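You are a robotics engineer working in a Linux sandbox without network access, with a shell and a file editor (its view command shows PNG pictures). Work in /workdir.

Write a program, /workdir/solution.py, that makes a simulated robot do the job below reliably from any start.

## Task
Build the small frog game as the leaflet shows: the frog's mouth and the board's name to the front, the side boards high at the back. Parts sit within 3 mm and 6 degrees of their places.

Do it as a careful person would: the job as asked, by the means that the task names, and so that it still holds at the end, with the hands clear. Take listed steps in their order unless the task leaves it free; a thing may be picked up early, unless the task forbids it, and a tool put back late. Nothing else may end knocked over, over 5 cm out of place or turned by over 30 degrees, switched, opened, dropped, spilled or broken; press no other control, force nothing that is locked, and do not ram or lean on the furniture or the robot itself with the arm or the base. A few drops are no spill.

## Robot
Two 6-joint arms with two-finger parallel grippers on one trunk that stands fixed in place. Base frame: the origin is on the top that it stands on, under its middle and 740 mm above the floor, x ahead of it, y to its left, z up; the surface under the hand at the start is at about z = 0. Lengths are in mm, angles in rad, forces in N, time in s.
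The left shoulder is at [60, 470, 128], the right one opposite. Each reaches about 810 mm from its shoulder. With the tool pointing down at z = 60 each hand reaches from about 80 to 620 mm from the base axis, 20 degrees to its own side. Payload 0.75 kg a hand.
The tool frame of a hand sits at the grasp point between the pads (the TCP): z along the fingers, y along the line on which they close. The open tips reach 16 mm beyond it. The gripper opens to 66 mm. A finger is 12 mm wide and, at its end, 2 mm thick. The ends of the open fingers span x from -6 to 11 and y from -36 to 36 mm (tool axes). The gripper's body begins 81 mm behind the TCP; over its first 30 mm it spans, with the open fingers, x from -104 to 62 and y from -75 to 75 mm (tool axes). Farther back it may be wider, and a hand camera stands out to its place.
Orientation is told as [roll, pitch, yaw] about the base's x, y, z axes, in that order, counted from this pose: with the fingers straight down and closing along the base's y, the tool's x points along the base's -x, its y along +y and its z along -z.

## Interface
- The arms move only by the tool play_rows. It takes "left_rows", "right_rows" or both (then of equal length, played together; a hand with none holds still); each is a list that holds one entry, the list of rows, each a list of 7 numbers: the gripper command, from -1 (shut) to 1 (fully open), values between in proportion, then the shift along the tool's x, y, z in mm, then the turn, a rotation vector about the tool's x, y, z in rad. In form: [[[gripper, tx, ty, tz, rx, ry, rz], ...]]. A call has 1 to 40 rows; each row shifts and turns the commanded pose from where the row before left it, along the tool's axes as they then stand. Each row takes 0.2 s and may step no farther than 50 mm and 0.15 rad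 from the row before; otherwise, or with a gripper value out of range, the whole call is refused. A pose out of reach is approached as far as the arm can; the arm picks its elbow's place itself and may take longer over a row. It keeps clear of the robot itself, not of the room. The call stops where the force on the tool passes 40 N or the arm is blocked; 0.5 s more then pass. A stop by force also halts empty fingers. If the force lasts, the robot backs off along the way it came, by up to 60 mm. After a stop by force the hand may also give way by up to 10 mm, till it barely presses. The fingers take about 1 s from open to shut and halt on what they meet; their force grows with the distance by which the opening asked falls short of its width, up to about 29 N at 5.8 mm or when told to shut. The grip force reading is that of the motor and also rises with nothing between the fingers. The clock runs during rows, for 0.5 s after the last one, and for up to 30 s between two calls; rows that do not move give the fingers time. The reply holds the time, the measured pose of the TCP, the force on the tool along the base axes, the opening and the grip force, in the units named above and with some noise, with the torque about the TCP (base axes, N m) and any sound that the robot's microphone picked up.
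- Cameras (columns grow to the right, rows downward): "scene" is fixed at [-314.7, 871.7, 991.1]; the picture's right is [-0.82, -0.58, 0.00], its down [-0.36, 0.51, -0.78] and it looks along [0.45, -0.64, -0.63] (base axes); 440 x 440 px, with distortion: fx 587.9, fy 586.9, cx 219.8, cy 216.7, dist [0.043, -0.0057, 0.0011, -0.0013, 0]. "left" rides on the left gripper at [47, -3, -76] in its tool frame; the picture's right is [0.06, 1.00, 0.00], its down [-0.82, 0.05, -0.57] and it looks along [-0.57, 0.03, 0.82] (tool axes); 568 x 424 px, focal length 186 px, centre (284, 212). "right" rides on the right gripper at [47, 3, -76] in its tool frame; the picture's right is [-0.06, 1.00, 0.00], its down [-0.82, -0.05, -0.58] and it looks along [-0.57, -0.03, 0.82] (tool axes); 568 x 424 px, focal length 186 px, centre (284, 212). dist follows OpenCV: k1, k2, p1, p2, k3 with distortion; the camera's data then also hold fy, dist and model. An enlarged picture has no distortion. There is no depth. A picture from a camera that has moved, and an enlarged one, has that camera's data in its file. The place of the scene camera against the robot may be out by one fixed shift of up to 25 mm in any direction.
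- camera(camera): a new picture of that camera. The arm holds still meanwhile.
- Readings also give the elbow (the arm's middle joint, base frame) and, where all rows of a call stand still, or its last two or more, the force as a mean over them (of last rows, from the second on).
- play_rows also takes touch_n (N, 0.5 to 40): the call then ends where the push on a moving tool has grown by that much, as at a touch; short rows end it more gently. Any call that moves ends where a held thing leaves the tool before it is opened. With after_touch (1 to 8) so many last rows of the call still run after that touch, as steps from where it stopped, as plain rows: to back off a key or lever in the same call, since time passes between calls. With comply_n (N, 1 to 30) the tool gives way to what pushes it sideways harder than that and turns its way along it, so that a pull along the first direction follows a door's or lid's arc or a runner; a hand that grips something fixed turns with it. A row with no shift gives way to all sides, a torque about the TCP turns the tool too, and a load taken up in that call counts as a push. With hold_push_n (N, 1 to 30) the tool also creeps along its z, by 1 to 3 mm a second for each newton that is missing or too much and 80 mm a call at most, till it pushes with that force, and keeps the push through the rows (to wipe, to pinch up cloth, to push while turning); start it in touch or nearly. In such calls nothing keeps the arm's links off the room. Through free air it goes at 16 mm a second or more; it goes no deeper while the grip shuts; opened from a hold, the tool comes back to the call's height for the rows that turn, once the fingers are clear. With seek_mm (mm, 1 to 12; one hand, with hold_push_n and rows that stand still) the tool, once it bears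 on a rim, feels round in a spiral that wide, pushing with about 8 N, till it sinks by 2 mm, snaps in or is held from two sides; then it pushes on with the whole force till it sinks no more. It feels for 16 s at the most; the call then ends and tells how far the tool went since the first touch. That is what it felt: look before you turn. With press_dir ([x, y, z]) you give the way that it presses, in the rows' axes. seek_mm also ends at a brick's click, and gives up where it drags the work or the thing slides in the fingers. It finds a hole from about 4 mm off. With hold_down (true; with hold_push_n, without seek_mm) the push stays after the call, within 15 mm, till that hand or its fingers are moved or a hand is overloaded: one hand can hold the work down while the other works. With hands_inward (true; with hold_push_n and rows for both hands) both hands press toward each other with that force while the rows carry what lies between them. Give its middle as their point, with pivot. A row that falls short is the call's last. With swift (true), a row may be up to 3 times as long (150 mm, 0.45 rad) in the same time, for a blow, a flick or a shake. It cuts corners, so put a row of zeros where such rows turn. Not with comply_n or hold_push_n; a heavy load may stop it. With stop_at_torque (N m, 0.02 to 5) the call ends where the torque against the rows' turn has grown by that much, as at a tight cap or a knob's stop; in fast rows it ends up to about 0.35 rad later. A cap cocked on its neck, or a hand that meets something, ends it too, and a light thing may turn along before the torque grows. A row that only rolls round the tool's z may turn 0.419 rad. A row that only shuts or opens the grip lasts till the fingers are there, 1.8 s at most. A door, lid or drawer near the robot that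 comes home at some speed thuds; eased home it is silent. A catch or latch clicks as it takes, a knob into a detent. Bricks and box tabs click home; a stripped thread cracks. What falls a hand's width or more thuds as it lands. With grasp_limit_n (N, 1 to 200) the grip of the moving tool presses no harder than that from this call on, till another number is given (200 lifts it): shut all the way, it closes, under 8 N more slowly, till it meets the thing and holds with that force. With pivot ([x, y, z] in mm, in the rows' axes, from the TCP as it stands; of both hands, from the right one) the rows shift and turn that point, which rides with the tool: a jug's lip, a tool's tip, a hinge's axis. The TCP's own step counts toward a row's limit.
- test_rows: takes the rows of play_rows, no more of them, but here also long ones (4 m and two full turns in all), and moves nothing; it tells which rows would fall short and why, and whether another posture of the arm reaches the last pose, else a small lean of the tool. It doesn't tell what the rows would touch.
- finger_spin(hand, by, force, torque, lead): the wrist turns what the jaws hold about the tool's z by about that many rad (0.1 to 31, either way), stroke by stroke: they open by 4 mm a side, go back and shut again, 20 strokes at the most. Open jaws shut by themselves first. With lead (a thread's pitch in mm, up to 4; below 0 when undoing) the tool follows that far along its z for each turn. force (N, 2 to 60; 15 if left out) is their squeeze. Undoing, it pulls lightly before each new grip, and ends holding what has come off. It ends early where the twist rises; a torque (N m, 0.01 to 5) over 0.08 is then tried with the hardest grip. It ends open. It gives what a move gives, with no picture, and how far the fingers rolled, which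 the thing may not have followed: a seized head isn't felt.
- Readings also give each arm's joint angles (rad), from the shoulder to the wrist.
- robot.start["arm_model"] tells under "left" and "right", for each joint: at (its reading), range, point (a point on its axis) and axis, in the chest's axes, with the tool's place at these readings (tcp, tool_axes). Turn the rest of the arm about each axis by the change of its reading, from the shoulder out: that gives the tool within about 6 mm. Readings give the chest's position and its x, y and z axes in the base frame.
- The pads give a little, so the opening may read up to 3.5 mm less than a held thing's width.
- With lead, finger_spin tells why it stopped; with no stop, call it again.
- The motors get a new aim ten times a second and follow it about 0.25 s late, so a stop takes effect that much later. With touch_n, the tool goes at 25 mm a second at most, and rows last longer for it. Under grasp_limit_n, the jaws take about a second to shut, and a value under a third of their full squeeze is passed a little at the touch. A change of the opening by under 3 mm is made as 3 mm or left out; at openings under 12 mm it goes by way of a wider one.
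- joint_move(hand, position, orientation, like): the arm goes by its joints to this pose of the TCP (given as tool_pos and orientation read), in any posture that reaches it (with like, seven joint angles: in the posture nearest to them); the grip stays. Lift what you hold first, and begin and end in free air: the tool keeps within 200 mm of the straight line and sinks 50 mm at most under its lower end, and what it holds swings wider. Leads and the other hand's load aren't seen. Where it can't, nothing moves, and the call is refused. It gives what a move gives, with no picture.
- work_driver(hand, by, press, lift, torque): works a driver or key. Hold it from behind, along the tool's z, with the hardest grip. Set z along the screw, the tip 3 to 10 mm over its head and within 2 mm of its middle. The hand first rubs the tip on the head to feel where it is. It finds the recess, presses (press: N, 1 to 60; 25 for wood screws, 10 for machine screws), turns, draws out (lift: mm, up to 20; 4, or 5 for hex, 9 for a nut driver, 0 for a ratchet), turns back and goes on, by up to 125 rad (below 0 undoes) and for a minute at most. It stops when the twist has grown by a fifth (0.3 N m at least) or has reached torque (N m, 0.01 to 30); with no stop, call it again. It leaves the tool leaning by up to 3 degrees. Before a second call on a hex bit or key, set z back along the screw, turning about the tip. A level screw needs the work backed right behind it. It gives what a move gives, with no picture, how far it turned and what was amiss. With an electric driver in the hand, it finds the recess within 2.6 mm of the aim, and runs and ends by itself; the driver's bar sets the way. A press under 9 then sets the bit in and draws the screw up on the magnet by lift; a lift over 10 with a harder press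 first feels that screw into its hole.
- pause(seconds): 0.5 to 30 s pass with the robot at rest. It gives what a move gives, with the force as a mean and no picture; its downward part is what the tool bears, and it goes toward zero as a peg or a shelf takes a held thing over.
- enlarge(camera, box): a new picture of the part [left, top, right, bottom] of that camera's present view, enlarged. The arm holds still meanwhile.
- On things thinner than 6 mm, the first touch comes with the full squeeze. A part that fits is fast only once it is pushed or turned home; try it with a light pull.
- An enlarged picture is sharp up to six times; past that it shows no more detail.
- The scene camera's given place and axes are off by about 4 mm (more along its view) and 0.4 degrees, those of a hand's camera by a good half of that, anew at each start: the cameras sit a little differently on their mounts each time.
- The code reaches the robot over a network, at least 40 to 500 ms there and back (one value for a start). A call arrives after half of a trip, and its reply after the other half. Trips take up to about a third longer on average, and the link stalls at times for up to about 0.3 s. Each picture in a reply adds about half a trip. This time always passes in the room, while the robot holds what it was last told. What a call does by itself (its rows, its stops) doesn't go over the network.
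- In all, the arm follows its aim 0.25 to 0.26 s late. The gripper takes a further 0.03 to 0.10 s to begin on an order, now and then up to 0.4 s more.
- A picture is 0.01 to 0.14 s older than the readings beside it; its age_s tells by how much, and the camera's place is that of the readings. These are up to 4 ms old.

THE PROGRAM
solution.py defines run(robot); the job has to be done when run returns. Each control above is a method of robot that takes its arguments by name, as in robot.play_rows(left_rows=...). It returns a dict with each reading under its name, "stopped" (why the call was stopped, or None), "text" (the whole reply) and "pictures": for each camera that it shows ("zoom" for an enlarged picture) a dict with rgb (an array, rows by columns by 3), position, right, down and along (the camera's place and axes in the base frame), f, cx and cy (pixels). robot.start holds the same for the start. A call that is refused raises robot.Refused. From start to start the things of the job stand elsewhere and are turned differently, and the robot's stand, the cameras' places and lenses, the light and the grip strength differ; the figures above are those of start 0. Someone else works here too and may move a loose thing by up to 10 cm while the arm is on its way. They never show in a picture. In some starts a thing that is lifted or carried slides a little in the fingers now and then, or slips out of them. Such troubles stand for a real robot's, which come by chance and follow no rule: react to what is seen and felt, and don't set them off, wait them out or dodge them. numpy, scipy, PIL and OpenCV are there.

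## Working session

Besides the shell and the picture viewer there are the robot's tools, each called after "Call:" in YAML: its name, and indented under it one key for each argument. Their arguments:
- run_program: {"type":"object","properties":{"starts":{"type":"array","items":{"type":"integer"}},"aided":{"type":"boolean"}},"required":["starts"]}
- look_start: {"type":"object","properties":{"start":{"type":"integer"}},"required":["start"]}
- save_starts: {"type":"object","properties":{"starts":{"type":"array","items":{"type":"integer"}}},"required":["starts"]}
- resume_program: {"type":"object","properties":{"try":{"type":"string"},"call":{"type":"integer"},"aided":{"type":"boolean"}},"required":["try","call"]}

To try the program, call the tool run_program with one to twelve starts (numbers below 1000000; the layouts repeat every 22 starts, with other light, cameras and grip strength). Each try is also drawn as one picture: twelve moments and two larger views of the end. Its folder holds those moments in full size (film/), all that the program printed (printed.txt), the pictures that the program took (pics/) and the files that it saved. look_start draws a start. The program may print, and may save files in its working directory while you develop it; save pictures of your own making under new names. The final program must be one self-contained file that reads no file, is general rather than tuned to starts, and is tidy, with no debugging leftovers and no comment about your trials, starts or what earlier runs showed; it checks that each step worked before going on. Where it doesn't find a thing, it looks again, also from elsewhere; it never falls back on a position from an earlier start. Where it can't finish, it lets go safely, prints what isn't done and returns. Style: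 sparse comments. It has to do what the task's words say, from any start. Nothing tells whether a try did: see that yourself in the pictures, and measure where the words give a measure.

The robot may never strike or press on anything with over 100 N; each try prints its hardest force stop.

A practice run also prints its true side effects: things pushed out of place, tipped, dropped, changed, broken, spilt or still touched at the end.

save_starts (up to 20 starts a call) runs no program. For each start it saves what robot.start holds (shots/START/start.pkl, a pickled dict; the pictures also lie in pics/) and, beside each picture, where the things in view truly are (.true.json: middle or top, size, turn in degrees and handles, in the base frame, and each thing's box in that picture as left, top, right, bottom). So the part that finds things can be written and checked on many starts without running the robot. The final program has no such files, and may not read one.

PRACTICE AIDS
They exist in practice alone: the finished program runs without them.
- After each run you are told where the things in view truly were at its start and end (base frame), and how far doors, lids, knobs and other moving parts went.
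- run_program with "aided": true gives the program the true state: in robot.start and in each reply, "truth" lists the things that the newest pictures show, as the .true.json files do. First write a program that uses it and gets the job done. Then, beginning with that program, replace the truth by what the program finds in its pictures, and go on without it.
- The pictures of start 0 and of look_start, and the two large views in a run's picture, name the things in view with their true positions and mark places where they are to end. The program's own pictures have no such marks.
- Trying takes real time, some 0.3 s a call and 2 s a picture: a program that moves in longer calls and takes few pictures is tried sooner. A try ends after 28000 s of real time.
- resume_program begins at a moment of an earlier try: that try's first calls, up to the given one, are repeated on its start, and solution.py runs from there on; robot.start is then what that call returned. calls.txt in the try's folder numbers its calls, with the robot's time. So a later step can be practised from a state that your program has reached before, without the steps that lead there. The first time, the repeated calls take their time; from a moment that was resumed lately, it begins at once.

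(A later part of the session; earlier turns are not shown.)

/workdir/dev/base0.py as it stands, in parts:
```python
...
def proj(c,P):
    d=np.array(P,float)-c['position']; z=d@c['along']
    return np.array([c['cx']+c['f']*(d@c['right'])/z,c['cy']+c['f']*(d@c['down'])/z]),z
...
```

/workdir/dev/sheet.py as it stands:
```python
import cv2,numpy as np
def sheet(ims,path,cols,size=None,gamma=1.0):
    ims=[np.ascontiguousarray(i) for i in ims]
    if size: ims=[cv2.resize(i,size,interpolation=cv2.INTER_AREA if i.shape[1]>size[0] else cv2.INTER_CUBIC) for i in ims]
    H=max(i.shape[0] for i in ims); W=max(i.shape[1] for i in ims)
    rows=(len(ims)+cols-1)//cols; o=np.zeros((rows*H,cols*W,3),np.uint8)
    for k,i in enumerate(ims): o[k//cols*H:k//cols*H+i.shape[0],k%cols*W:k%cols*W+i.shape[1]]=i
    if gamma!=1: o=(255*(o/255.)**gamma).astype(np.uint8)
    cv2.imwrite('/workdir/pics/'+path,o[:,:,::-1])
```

View /workdir/pics/a.png

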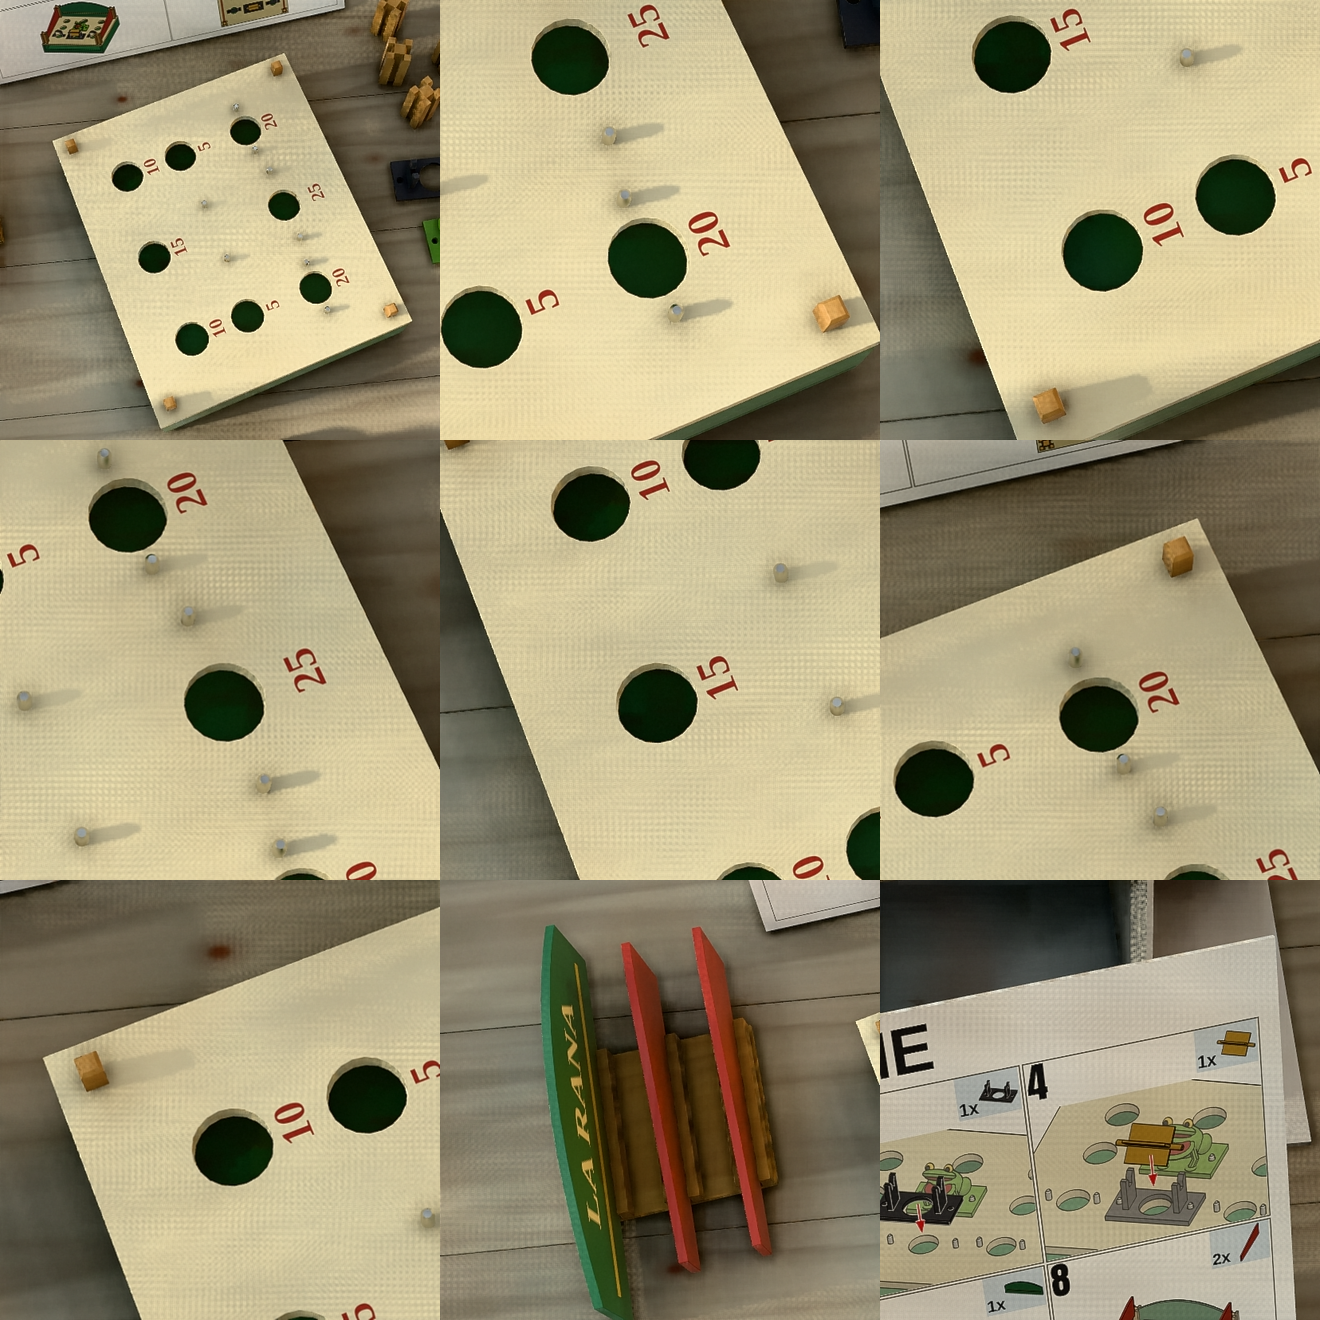

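View /workdir/pics/b.png

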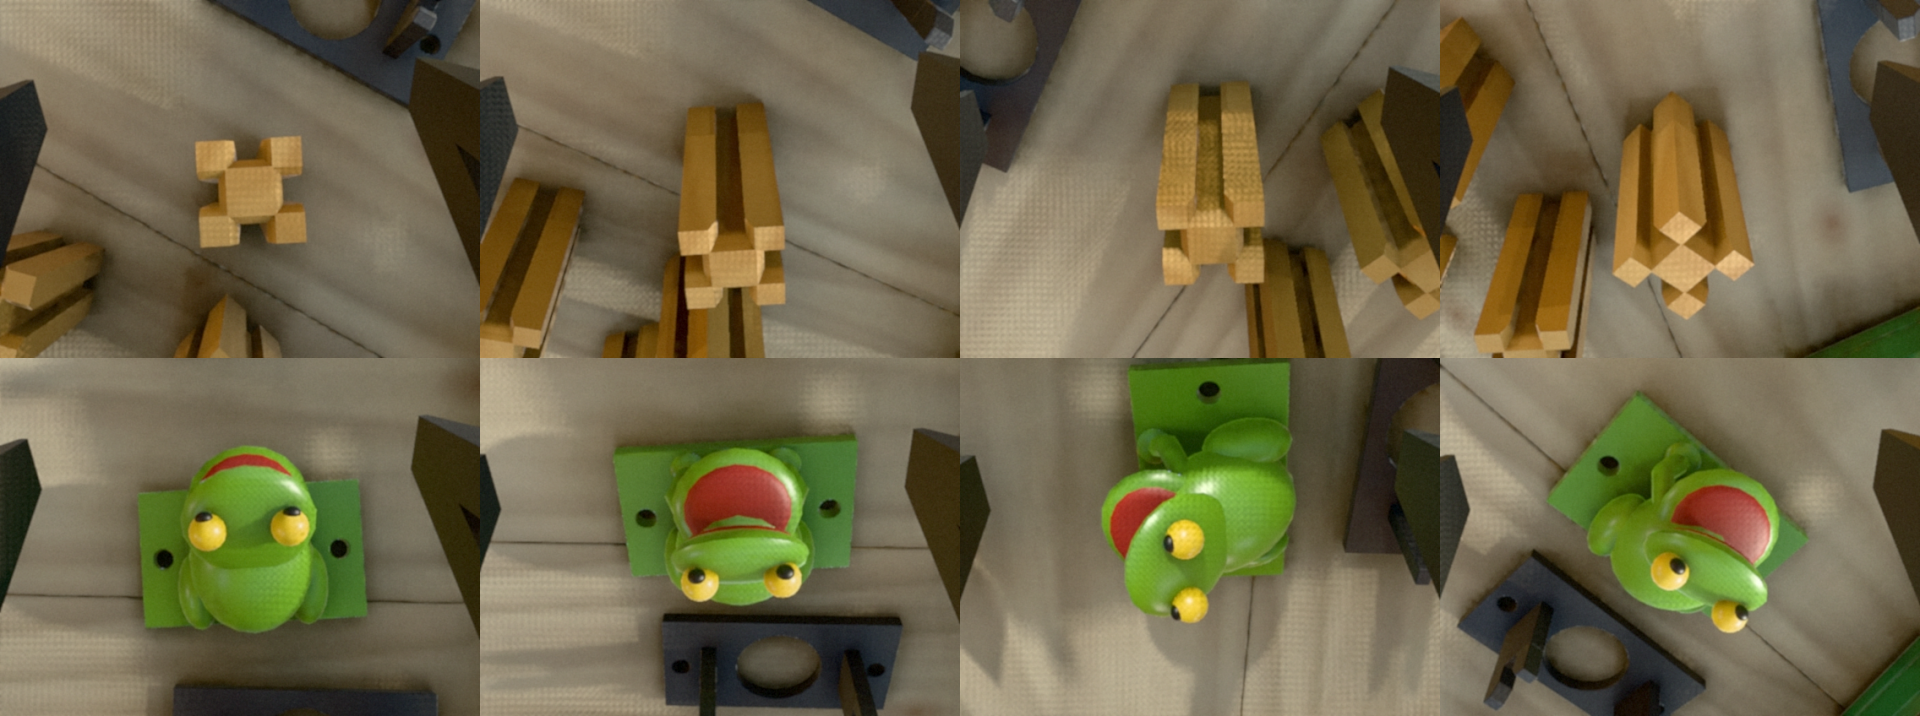

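View /workdir/pics/c.png

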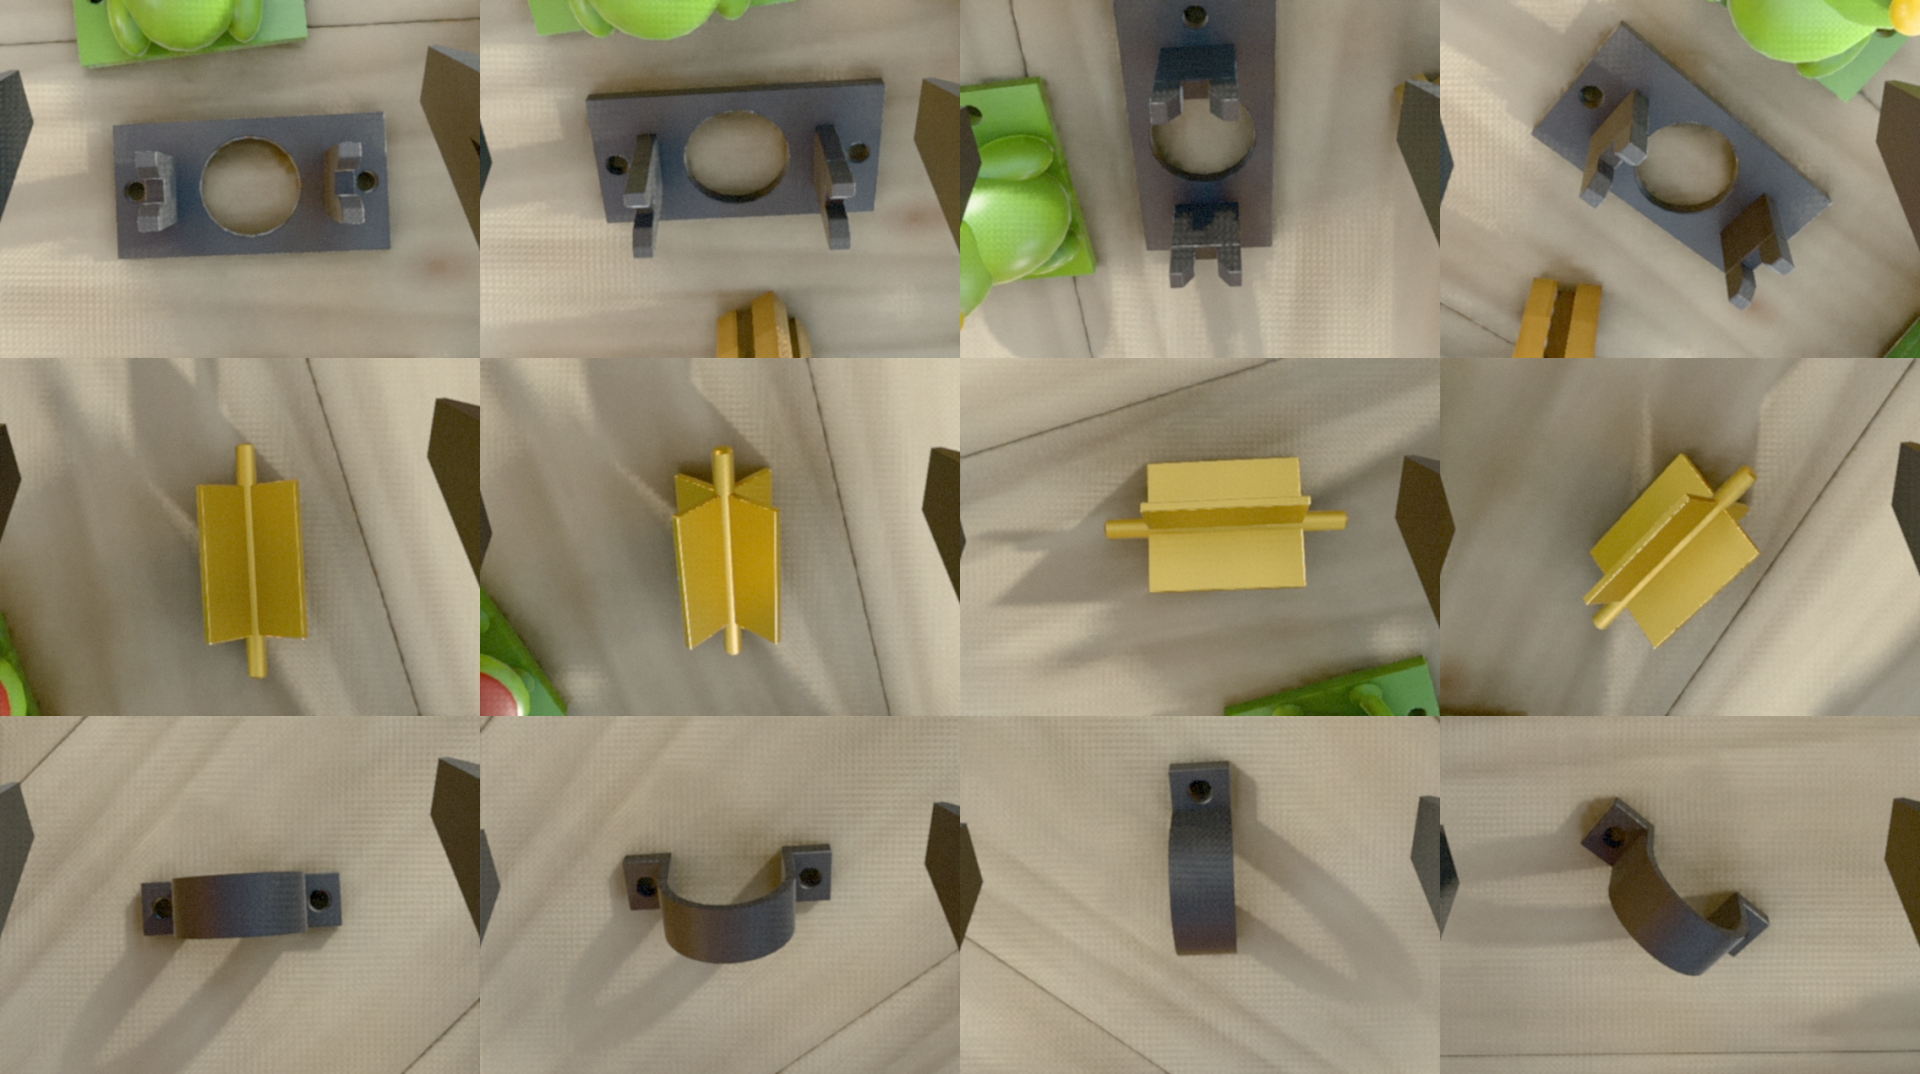

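View /workdir/pics/d.png

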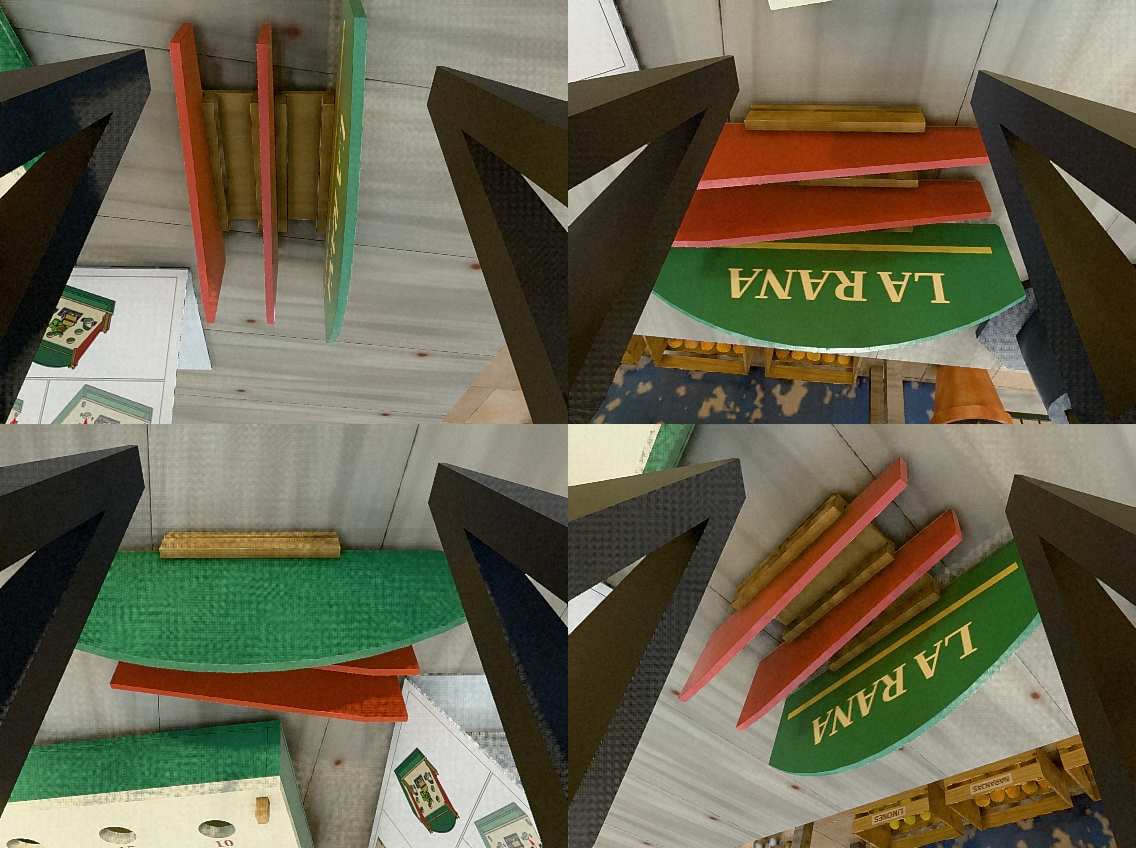

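```bash
cd /workdir
python3 - <<'E'
import pickle,sys; sys.path.insert(0,'dev')
from sheet import *
V=pickle.load(open('runs/005_start6/views.pkl','rb'))
def back(c,uv,z):
    d=c['along']+c['right']*(uv[0]-c['cx'])/c['f']+c['down']*(uv[1]-c['cy'])/c['f']
    return c['position']+d*(z-c['position'][2])/d[2]
c=V[0][1]
cs=[(53,141),(284,53),(412,321),(162,431)]
for z in (60,66,70,74,78):
    P=np.array([back(c,u,z) for u in cs]); print(z,np.round(np.linalg.norm(P-np.roll(P,1,0),axis=1),1),P.mean(0))
z=70
P=np.array([back(c,u,z) for u in cs]); ctr=P.mean(0); ex=(P[0]-P[3]+P[1]-P[2]); ex/=np.linalg.norm(ex); ey=np.cross([0,0,1],ex)
print(np.degrees(np.arctan2(ex[1],ex[0])))
S=3; X,Y=np.meshgrid(np.arange(-170*S,170*S)/S,-np.arange(-145*S,145*S)/S)
W=ctr+X[...,None]*ex+Y[...,None]*ey
out=np.zeros(X.shape+(3,),np.uint8)
for v in V[:7]:
    c=v[1]; d=W-c['position']; zz=d@c['along']; u=c['cx']+c['f']*(d@c['right'])/zz; w=c['cy']+c['f']*(d@c['down'])/zz
    m=(u>1)&(u<438)&(w>1)&(w<438); im=cv2.remap(c['rgb'],u.astype('f4'),w.astype('f4'),cv2.INTER_CUBIC); out[m]=im[m]
for x in range(-160,161,20):
    cv2.line(out,((x+170)*S,0),((x+170)*S,870),(0,0,255) if x%100 else (255,0,0),1); cv2.putText(out,str(x),((x+170)*S+2,12),0,.4,(255,255,255))
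for y in range(-140,141,20):
    cv2.line(out,(0,(145-y)*S),(1020,(145-y)*S),(0,0,255) if y%100 else (255,0,0),1); cv2.putText(out,str(y),(0,(145-y)*S-2),0,.4,(255,255,255))
sheet([out],'a.png',1)
E
```

```text
60 [319.5 266.4 316.7 267.1] [250.9061062  -12.26650662  60.        ]
66 [317.6 264.7 314.8 265.5] [249.3010278  -12.12157417  66.        ]
70 [316.3 263.7 313.5 264.4] [248.23097553 -12.02495253  70.        ]
74 [315.  262.6 312.2 263.3] [247.16092327 -11.9283309   74.        ]
78 [313.7 261.5 310.9 262.2] [246.090871   -11.83170927  78.        ]
16.62300889848028
```

View /workdir/pics/a.png

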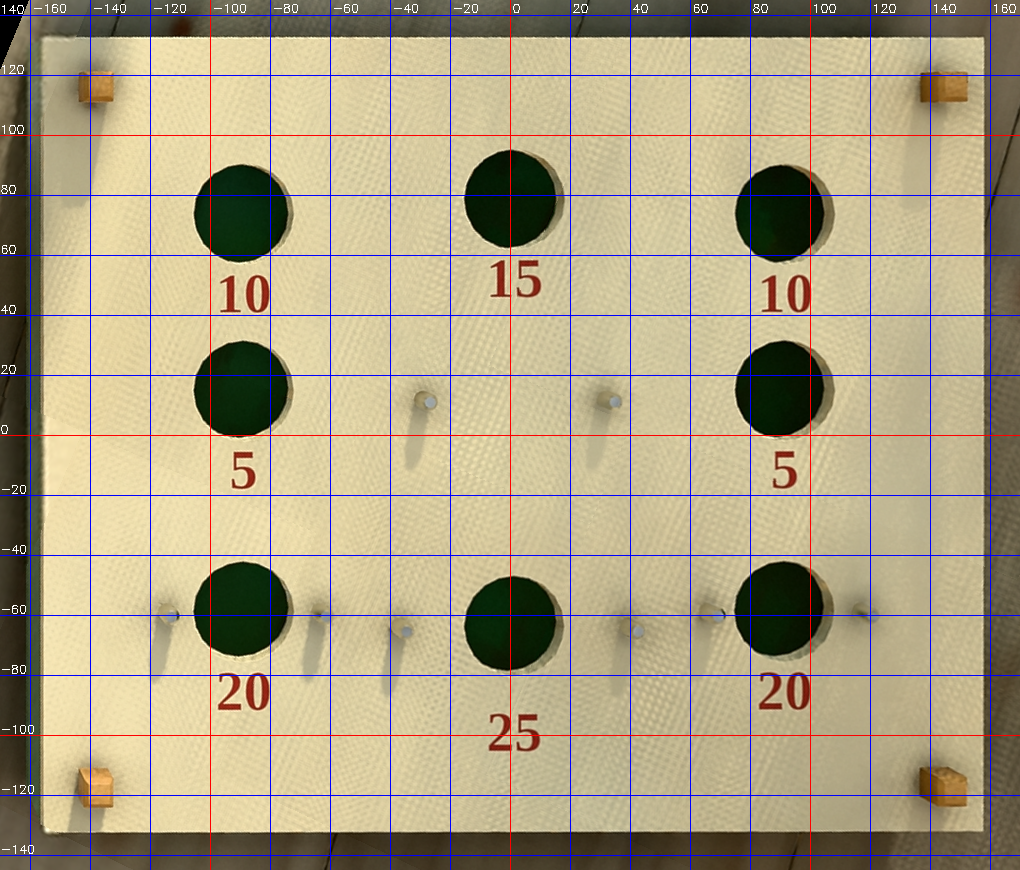

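```bash
cd /workdir; cat > dev/kin0.py <<'E'
import numpy as np, cv2, pickle
from scipy.spatial.transform import Rotation as Rot
R0=np.diag([-1.,1,-1])
def rv(v): return cv2.Rodrigues(np.array(v,float))[0]
def vr(R): return Rot.from_matrix(R).as_rotvec()
def Rx(a): return rv([a,0,0])
def Ry(a): return rv([0,a,0])
def Rz(a): return rv([0,0,a])
def ori(o): return Rz(o[2])@Ry(o[1])@Rx(o[0])@R0
def pose(R=np.eye(3),p=(0,0,0)):
    T=np.eye(4); T[:3,:3]=R; T[:3,3]=p; return T
def inv(T): return pose(T[:3,:3].T,-T[:3,:3].T@T[:3,3])
L1,A1,L2,L3=305.85,0.1959,300.,199.8
def sh(side): return np.array([60.,470. if side=='left' else -470.,128.])
def fk(side,q):
    R=Rz(q[0]); p=sh(side)+R@Ry(q[1]+A1)@[0,0,L1]; R=R@Ry(q[1]+q[2]); p=p+R@[0,0,L2]
    R=R@Rz(q[3])@Ry(q[4])@Rz(q[5]); return pose(R,p+R@[0,0,L3])
def ik(side,T,near=None):
    w=T[:3,3]-T[:3,2]*L3-sh(side); r=np.hypot(w[0],w[1]); d=np.linalg.norm(w)
    c=(d*d-L1*L1-L2*L2)/(2*L1*L2)
    if abs(c)>1: return None
    e=np.arccos(c); a=np.arctan2(r,w[2])-np.arctan2(L2*np.sin(e),L1+L2*c)
    q=[np.arctan2(w[1],w[0]),a-A1,e+A1]
    M=(Rz(q[0])@Ry(q[1]+q[2])).T@T[:3,:3]
    return np.array(q+[np.arctan2(M[1,2],M[0,2]),np.arccos(np.clip(M[2,2],-1,1)),np.arctan2(M[2,1],-M[2,0])])
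E
python3 - <<'E'
import sys; sys.path.insert(0,'dev')
from kin0 import *
np.set_printoptions(precision=4,suppress=True)
for s in range(0,20,4):
    d=pickle.load(open(f'shots/{s}/start.pkl','rb'))
    for side in ('left','right'):
        m=d['arm_model'][side]; T=pose(np.array(m['tool_axes']).T,np.array(m['tcp'])+[0,0,128]); P=np.array(m['point'])
        c=d['pictures'][side]; C=inv(T)@pose(np.array([c['right'],c['down'],c['along']]).T,c['position'])
        print(side,ik(side,T),np.delete(m['at'],2),np.linalg.norm(P[3]-P[1]).round(1),np.linalg.norm(P[5]-P[3]).round(1),np.linalg.norm(m['tcp']-P[5]).round(1),'cam',C[:3,3].round(1),np.degrees(vr(C[:3,:3])).round(2),c['f'])
E
```

```text
left [-1.1083  0.7063  0.4477 -0.0003  2.0105 -1.1004] [1.1081 0.7069 0.447  0.001  2.011  1.0997] 305.9 299.9 199.8 cam [ 48.   -3.9 -75.9] [-28.03 -26.43  83.62] 186.5
right [ 0.6749 -0.0127  1.5411 -0.0007  1.6331  0.6709] [ 0.6747 -0.0126  1.5411 -0.0002  1.6336  0.67  ] 305.9 300.1 199.7 cam [ 46.5   4.2 -76.1] [-26.85 -28.5   90.19] 186.5
left [-1.1036  0.6576  0.5395 -0.0003  1.9684 -1.0959] [1.1034 0.6582 0.5388 0.001  1.9691 1.0952] 305.9 300.0 199.8 cam [ 46.   -3.9 -76. ] [-28.13 -26.48  83.64] 186.5
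right [ 0.1913 -0.049   1.5824  0.0016  1.6276  0.187 ] [ 0.1911 -0.0489  1.5827  0.0018  1.628   0.186 ] 305.9 300.1 199.7 cam [ 48.3   3.4 -76. ] [-26.93 -28.59  90.23] 186.5
left [-1.0807  0.528   0.6584 -0.0003  1.9775 -1.0733] [1.0807 0.5281 0.6583 0.001  1.9778 1.0729] 305.9 300.0 199.8 cam [ 46.8  -1.5 -76. ] [-28.   -26.46  83.68] 186.5
right [ 0.6606 -0.0697  1.5124 -0.0012  1.7185  0.6569] [ 0.6604 -0.0695  1.5123 -0.0007  1.719   0.6561] 305.8 299.9 199.7 cam [ 46.9   1.6 -75.9] [-26.78 -28.53  90.25] 186.5
left [-1.0682  0.4515  0.7497 -0.0012  1.9632 -1.0633] [1.0681 0.4513 0.7503 0.0019 1.9633 1.0627] 305.8 300.0 199.8 cam [ 47.8  -4.1 -76. ] [-28.08 -26.4   83.62] 186.5
right [ 0.5362 -0.0641  1.407  -0.0004  1.8169  0.5336] [ 0.5362 -0.0639  1.4069  0.      1.8176  0.5329] 305.9 300.0 199.7 cam [ 46.7   4.2 -76. ] [-26.87 -28.48  90.21] 186.5
left [-0.9003  0.2943  1.0251  0.0004  1.843  -0.8954] [0.9002 0.2944 1.025  0.0002 1.8432 0.8947] 305.9 300.0 199.7 cam [ 48.3  -2.4 -75.8] [-28.14 -26.41  83.67] 186.5
right [0.6909 0.0551 1.4584 0.0002 1.6485 0.6867] [0.6908 0.0551 1.4586 0.0007 1.6488 0.6859] 305.9 300.0 199.7 cam [ 45.7   3.  -75.9] [-26.93 -28.49  90.26] 186.5
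```

```bash
cd /workdir; cat >> dev/kin0.py <<'E'
class Arm:
    def __init__(s,robot,side):
        s.robot,s.side=robot,side; s.grip=1.; s.take(robot.start); s.C=pose(R0,s.T[:3,3]); s.log=[]
    def take(s,r):
        s.r=r; s.T=pose(ori(r[s.side+'_orientation']),r[s.side+'_tool_pos'])
    def rows(s,path):
        rows=[]
        for T in path:
            D=inv(s.C)@T; rows.append([float(v) for v in [s.grip,*D[:3,3],*vr(D[:3,:3])]]); s.C=T
        return rows
    def play(s,path,**k):
        rows=s.rows(path)
        for i in range(0,len(rows),40):
            r=s.robot.play_rows(**{s.side+'_rows':[rows[i:i+40]]},**k); s.take(r)
            if r['stopped']: print('STOP',r['stopped']); break
        s.log.append((s.C.copy(),s.T.copy(),r[s.side+'_wrist_force'],r[s.side+'_torque'],r['time']))
        return r
    def goq(s,q,**k):
        q0=ik(s.side,s.C); d=q-q0; n=int(np.ceil(max(np.abs(d[:3]).sum()*700/40,np.abs(d).sum()/0.14,1)))
        return s.play([fk(s.side,q0+d*(i+1)/n) for i in range(n)],**k)
    def go(s,T,**k): return s.goq(ik(s.side,T),**k)
    def line(s,T,step=20,**k):
        C=s.C; d=T[:3,3]-C[:3,3]; w=vr(C[:3,:3].T@T[:3,:3]); n=int(np.ceil(max(np.linalg.norm(d)/step,np.linalg.norm(w)/.12,1)))
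        return s.play([pose(C[:3,:3]@rv(w*(i+1)/n),C[:3,3]+d*(i+1)/n) for i in range(n)],**k)
    def hand(s,g,n=1,**k):
        s.grip=g; return s.play([s.C]*n,**k)
def okq(q):
    return q is not None and abs(q[0])<2.9 and -1.7<q[1]<1.15 and .35<q[2]<3 and abs(q[3])<2.9 and .15<q[4]<2.15 and abs(q[5])<2.95
E
cat dev/kin0.py > solution.py; cat >> solution.py <<'E'
def run(robot):
    A={s:Arm(robot,s) for s in ('left','right')}; T=robot.start['truth']
    box=[t for t in T if t['name']=='frog game box'][0]; B=pose(Rz(np.radians(box['yaw'])),[*box['centre'][:2],70])
    for s,a in A.items(): a.go(pose(R0,[330,sh(s)[1],300]))
    rng=np.random.default_rng(int(box['centre'][0])); out=[]; sweeps={}
    for s,a in A.items():
        k=0
        while k<20:
            p=(B@[rng.uniform(-150,150),rng.uniform(-120,120),rng.uniform(60,170),1])[:3]
            if p[0]<150 or p[0]>420: continue
            az=np.arctan2(*(p-sh(s))[1::-1])
            R=Rz(az)@Ry(-rng.choice([0,rng.uniform(0,.5)]))@Rx(rng.choice([0,rng.uniform(-.3,.3)]))@Rz(rng.uniform(-2.8,2.8))@R0
            Tt=pose(R,p); q=ik(s,Tt)
            if not okq(q): continue
            c=(Tt@[47,0,-76,1])[:3]; al=R@[-.57,0,.82]; hit=c+al*(70-c[2])/al[2]
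            if np.abs((inv(B)@[*hit,1])[:2]).max()>110: continue
            k+=1
            a.line(pose(a.C[:3,:3],a.C[:3,3]+[0,0,10])); a.go(Tt)
            r=robot.camera(camera=s); z=None
            if k%2==0: z=robot.enlarge(camera=s,box=[170,90,398,260])['pictures']['zoom']
            out.append((s,r['pictures'][s],z,a.C.copy(),a.T.copy(),a.r[s+'_wrist_force']))
        a.line(pose(a.C[:3,:3],a.C[:3,3]+[0,0,10]))
        if s=='right':
            a.go(pose(Rz(.9)@R0,[330,-100,200])); q0=ik(s,a.C); a.log=[]
            for j in range(6):
                for d in [0,.005,.01,.015,.02,.025,.03,.027,.024,.021,.018,.015,.012,.009,.006,.003,0,-.005,-.01,-.007,-.004,-.001,.002,.005,.008,.012,.016,0]:
                    q=q0.copy(); q[j]+=d; a.goq(q)
            sweeps=list(a.log)
        a.go(pose(R0,[330,sh(s)[1],300]))
    pickle.dump((B,out,sweeps,robot.start),open('views.pkl','wb'))
E
```

```text
(no output)
```

Call:
run_program:
  starts: [0,7,9]
  aided: true

```text
start 0: the program ran to its end; ended at 444 s after 323 calls; force stops 0; side effects: none; picture: runs/006_start0/film.png
truly, at the start (base frame, mm): frog game box middle [247.0, 73.0, 44.0], turned -83.0 degrees; grooved corner post middle [391.0, -274.0, 35.0], turned 93.0 degrees; grooved corner post middle [294.0, -349.0, 35.0], turned -101.0 degrees; grooved corner post middle [347.0, -326.0, 35.0], turned 46.0 degrees; grooved corner post middle [49.0, -306.0, 35.0], turned -89.0 degrees; green name board middle [311.0, 398.0, 60.0], turned 20.0 degrees; red side board middle [328.0, 353.0, 40.0], turned 20.0 degrees; red side board middle [344.0, 308.0, 40.0], turned 20.0 degrees; green iron frog middle [303.0, -185.0, 30.0], turned -58.0 degrees; black mill stand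 middle [467.0, -374.0, 22.0], turned 150.0 degrees; brass paddle wheel middle [477.0, -235.0, 15.0], turned -145.0 degrees; black iron bridge middle [170.0, -218.0, 19.0], turned 119.0 degrees; black iron bridge middle [165.0, -360.0, 19.0], turned 20.0 degrees; frog game leaflet middle [591.0, 104.0, 133.0], turned -85.0 degrees; wooden board holder middle [328.0, 353.0, 10.0], turned -70.0 degrees
truly, at the end (base frame, mm): frog game box middle [247.0, 73.0, 44.0], turned -83.0 degrees; grooved corner post middle [391.0, -274.0, 35.0], turned 93.0 degrees; grooved corner post middle [294.0, -349.0, 35.0], turned -101.0 degrees; grooved corner post middle [347.0, -326.0, 35.0], turned 46.0 degrees; grooved corner post middle [49.0, -306.0, 35.0], turned -89.0 degrees; green name board middle [311.0, 398.0, 60.0], turned 20.0 degrees; red side board middle [328.0, 353.0, 40.0], turned 20.0 degrees; red side board middle [344.0, 308.0, 40.0], turned 20.0 degrees; green iron frog middle [303.0, -185.0, 30.0], turned -58.0 degrees; black mill stand middle [467.0, -374.0, 22.0], turned 150.0 degrees; brass paddle wheel middle [477.0, -235.0, 15.0], turned -145.0 degrees; black iron bridge middle [170.0, -218.0, 19.0], turned 119.0 degrees; black iron bridge middle [165.0, -360.0, 19.0], turned 20.0 degrees; wooden board holder middle [328.0, 353.0, 10.0], turned -70.0 degrees

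start 7: the program crashed; ended at 30 s after 8 calls; force stops 0; side effects: none; picture: runs/006_start7/film.png
truly, at the start (base frame, mm): frog game box middle [353.0, 24.0, 44.0], turned -87.0 degrees; grooved corner post middle [451.0, -320.0, 35.0], turned 170.0 degrees; grooved corner post middle [345.0, -472.0, 35.0], turned -29.0 degrees; grooved corner post middle [381.0, -360.0, 35.0], turned -52.0 degrees; grooved corner post middle [363.0, -237.0, 35.0], turned 117.0 degrees; green name board middle [277.0, 363.0, 60.0], turned 7.0 degrees; red side board middle [283.0, 315.0, 40.0], turned 7.0 degrees; red side board middle [289.0, 268.0, 40.0], turned 7.0 degrees; green iron frog middle [238.0, -202.0, 30.0], turned 147.0 degrees; black mill stand middle [269.0, -336.0, 22.0], turned -31.0 degrees; brass paddle wheel middle [597.0, -335.0, 15.0], turned 2.0 degrees; black iron bridge middle [437.0, -230.0, 19.0], turned 155.0 degrees; black iron bridge middle [67.0, -239.0, 19.0], turned 115.0 degrees; wooden board holder middle [283.0, 315.0, 10.0], turned -83.0 degrees; frog game leaflet middle [645.0, 102.0, 133.0], turned -91.0 degrees
truly, at the end (base frame, mm): frog game box middle [353.0, 24.0, 44.0], turned -87.0 degrees; grooved corner post middle [451.0, -320.0, 35.0], turned 170.0 degrees; grooved corner post middle [345.0, -472.0, 35.0], turned -29.0 degrees; grooved corner post middle [381.0, -360.0, 35.0], turned -52.0 degrees; grooved corner post middle [363.0, -237.0, 35.0], turned 117.0 degrees; green name board middle [277.0, 363.0, 60.0], turned 7.0 degrees; red side board middle [283.0, 315.0, 40.0], turned 7.0 degrees; red side board middle [289.0, 268.0, 40.0], turned 7.0 degrees; green iron frog middle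 [238.0, -202.0, 30.0], turned 147.0 degrees; black mill stand middle [269.0, -336.0, 22.0], turned -31.0 degrees; brass paddle wheel middle [597.0, -335.0, 15.0], turned 2.0 degrees; black iron bridge middle [437.0, -230.0, 19.0], turned 155.0 degrees; black iron bridge middle [67.0, -239.0, 19.0], turned 115.0 degrees; frog game leaflet middle [645.0, 102.0, 133.0], turned -91.0 degrees; wooden board holder middle [283.0, 315.0, 10.0], turned -83.0 degrees
Traceback (most recent call last):
  File "solution.py", line 71, in run
    a.line(pose(a.C[:3,:3],a.C[:3,3]+[0,0,10])); a.go(Tt)
                                                 ~~~~^^^^
  File "solution.py", line 46, in go
    def go(s,T,**k): return s.goq(ik(s.side,T),**k)
                            ~~~~~^^^^^^^^^^^^^^^^^^
  File "solution.py", line 44, in goq
    q0=ik(s.side,s.C); d=q-q0; n=int(np.ceil(max(np.abs(d[:3]).sum()*700/40,np.abs(d).sum()/0.14,1)))
                         ~^~~
TypeError: unsupported operand type(s) for -: 'float' and 'NoneType'

start 9: the program crashed; ended at 39 s after 12 calls; force stops 0; side effects: none; picture: runs/006_start9/film.png
truly, at the start (base frame, mm): frog game box middle [358.0, -19.0, 44.0], turned -92.0 degrees; grooved corner post middle [506.0, -255.0, 35.0], turned 160.0 degrees; grooved corner post middle [220.0, -390.0, 35.0], turned 109.0 degrees; grooved corner post middle [473.0, -461.0, 35.0], turned -27.0 degrees; grooved corner post middle [363.0, -224.0, 35.0], turned 123.0 degrees; green name board middle [373.0, 344.0, 60.0], turned -27.0 degrees; red side board middle [351.0, 301.0, 40.0], turned -27.0 degrees; red side board middle [329.0, 259.0, 40.0], turned -27.0 degrees; green iron frog middle [276.0, -283.0, 30.0], turned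 101.0 degrees; black mill stand middle [123.0, -103.0, 22.0], turned 60.0 degrees; brass paddle wheel middle [427.0, -283.0, 15.0], turned 84.0 degrees; black iron bridge middle [530.0, -347.0, 19.0], turned 175.0 degrees; black iron bridge middle [388.0, -367.0, 19.0], turned -35.0 degrees; wooden board holder middle [351.0, 301.0, 10.0], turned -117.0 degrees; frog game leaflet middle [636.0, 15.0, 133.0], turned -83.0 degrees
truly, at the end (base frame, mm): frog game box middle [358.0, -19.0, 44.0], turned -92.0 degrees; grooved corner post middle [220.0, -390.0, 35.0], turned 109.0 degrees; grooved corner post middle [473.0, -461.0, 35.0], turned -27.0 degrees; grooved corner post middle [363.0, -224.0, 35.0], turned 123.0 degrees; green name board middle [373.0, 344.0, 60.0], turned -27.0 degrees; red side board middle [351.0, 301.0, 40.0], turned -27.0 degrees; red side board middle [329.0, 259.0, 40.0], turned -27.0 degrees; green iron frog middle [276.0, -283.0, 30.0], turned 101.0 degrees; black mill stand middle [123.0, -103.0, 22.0], turned 60.0 degrees; brass paddle wheel middle [427.0, -283.0, 15.0], turned 84.0 degrees; black iron bridge middle [530.0, -347.0, 19.0], turned 175.0 degrees; black iron bridge middle [388.0, -367.0, 19.0], turned -35.0 degrees; frog game leaflet middle [636.0, 15.0, 133.0], turned -83.0 degrees; wooden board holder middle [351.0, 301.0, 10.0], turned -117.0 degrees
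Traceback (most recent call last):
  File "solution.py", line 71, in run
    a.line(pose(a.C[:3,:3],a.C[:3,3]+[0,0,10])); a.go(Tt)
                                                 ~~~~^^^^
  File "solution.py", line 46, in go
    def go(s,T,**k): return s.goq(ik(s.side,T),**k)
                            ~~~~~^^^^^^^^^^^^^^^^^^
  File "solution.py", line 44, in goq
    q0=ik(s.side,s.C); d=q-q0; n=int(np.ceil(max(np.abs(d[:3]).sum()*700/40,np.abs(d).sum()/0.14,1)))
                         ~^~~
TypeError: unsupported operand type(s) for -: 'float' and 'NoneType'
```

```bash
ls /workdir/runs
```

```text
002_start1
003_start6
004_start6
005_start6
006_start0
006_start7
006_start9
```

```bash
cd /workdir; python3 -c "import matplotlib; print(matplotlib.__version__)"; python3 - <<'E'
import sys; sys.path.insert(0,'dev')
from kin0 import *
from sheet import *
np.set_printoptions(precision=1,suppress=True,linewidth=220)
B,out,sw,st=pickle.load(open('runs/006_start0/views.pkl','rb'))
qc=np.array([ik('right',s[0]) for s in sw]); qm=np.array([ik('right',s[1]) for s in sw])
print(np.round(qc[0],2).tolist())
for j in range(6):
    s=slice(j*28,j*28+28); print('joint',j); print((qc[s,j]-qc[0,j])*1e3); print((qm[s,j]-qc[0,j])*1e3); print('  others range',np.ptp(qm[s],axis=0)*1e3)
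sheet([o[1]['rgb'] for o in out[::3][:12]],'a.png',4,size=(426,318))
E
```

```text
[0.94, 0.35, 1.19, 0.0, 1.6, 0.04]
joint 0
[  0.   5.  10.  15.  20.  25.  30.  27.  24.  21.  18.  15.  12.   9.   6.   3.   0.  -5. -10.  -7.  -4.  -1.   2.   5.   8.  12.  16.   0.]
[ 5.7  5.5  5.9  8.1 15.2 21.2 26.3 26.5 26.2 25.7 21.  20.5 18.8 15.4 11.7 11.6  8.1 -2.6 -4.8 -4.9 -5.1 -5.  -4.4 -1.5  3.1  7.  10.6  6.9]
  others range [31.7  9.2  9.9  5.2  9.1 10.8]
joint 1
[  0.   5.  10.  15.  20.  25.  30.  27.  24.  21.  18.  15.  12.   9.   6.   3.   0.  -5. -10.  -7.  -4.  -1.   2.   5.   8.  12.  16.   0.]
[19.5 19.9 20.3 20.1 21.  28.5 30.1 30.9 31.3 30.3 30.7 31.  31.9 31.6 31.4 30.9 29.7 23.5 19.4 19.5 18.  17.8 17.6 17.4 18.1 18.7 19.4 19.4]
  others range [ 3.9 14.5  7.7  5.8 17.4  3.5]
joint 2
[  0.   5.  10.  15.  20.  25.  30.  27.  24.  21.  18.  15.  12.   9.   6.   3.   0.  -5. -10.  -7.  -4.  -1.   2.   5.   8.  12.  16.   0.]
[ 1.5 -0.3  2.6  6.8 13.5 17.5 26.2 24.6 25.9 22.3 24.7 14.5 10.7 12.2 10.5  4.4  3.4  1.7 -7.1 -6.8 -5.2 -5.6 -4.   9.5 10.   7.1  7.   7.2]
  others range [ 2.   3.9 33.3  4.8 14.5  2.2]
joint 3
[  0.   5.  10.  15.  20.  25.  30.  27.  24.  21.  18.  15.  12.   9.   6.   3.   0.  -5. -10.  -7.  -4.  -1.   2.   5.   8.  12.  16.   0.]
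[-2.9  1.1  6.2  8.1 14.8 16.8 25.2 25.2 23.9 23.9 23.9 17.1 17.   8.   5.9  5.8 -0.1 -0.1 -8.1 -8.  -8.  -2.  -1.  -1.   4.8  4.9 11.7  2.8]
  others range [ 1.4  4.   9.  33.2 13.5  2.1]
joint 4
[  0.   5.  10.  15.  20.  25.  30.  27.  24.  21.  18.  15.  12.   9.   6.   3.   0.  -5. -10.  -7.  -4.  -1.   2.   5.   8.  12.  16.   0.]
[ 8.2  7.8 16.1 24.8 25.1 33.  37.8 39.8 42.6 35.5 36.  27.6 29.6 18.  20.2 22.6 15.5 14.1  2.1  2.6 10.8 10.6 10.6 16.1 15.9 22.6 25.4 11.1]
  others range [ 1.2  2.   4.6  5.1 40.5  2. ]
joint 5
[  0.   5.  10.  15.  20.  25.  30.  27.  24.  21.  18.  15.  12.   9.   6.   3.   0.  -5. -10.  -7.  -4.  -1.   2.   5.   8.  12.  16.   0.]
[-8.5 -6.3 -6.3  2.2  4.1 13.1 14.  14.1 13.9 13.9 13.9 13.9  9.   9.   5.9  6.1  2.1 -1.8 -4.7 -4.6 -4.6 -6.7 -6.7 -6.7 -0.7 -0.6  2.4 -3.6]
  others range [ 0.9  2.6  5.7  2.9 13.2 22.5]Traceback (most recent call last):
  File "<string>", line 1, in <module>
    import matplotlib; print(matplotlib.__version__)
    ^^^^^^^^^^^^^^^^^
ModuleNotFoundError: No module named 'matplotlib'
```

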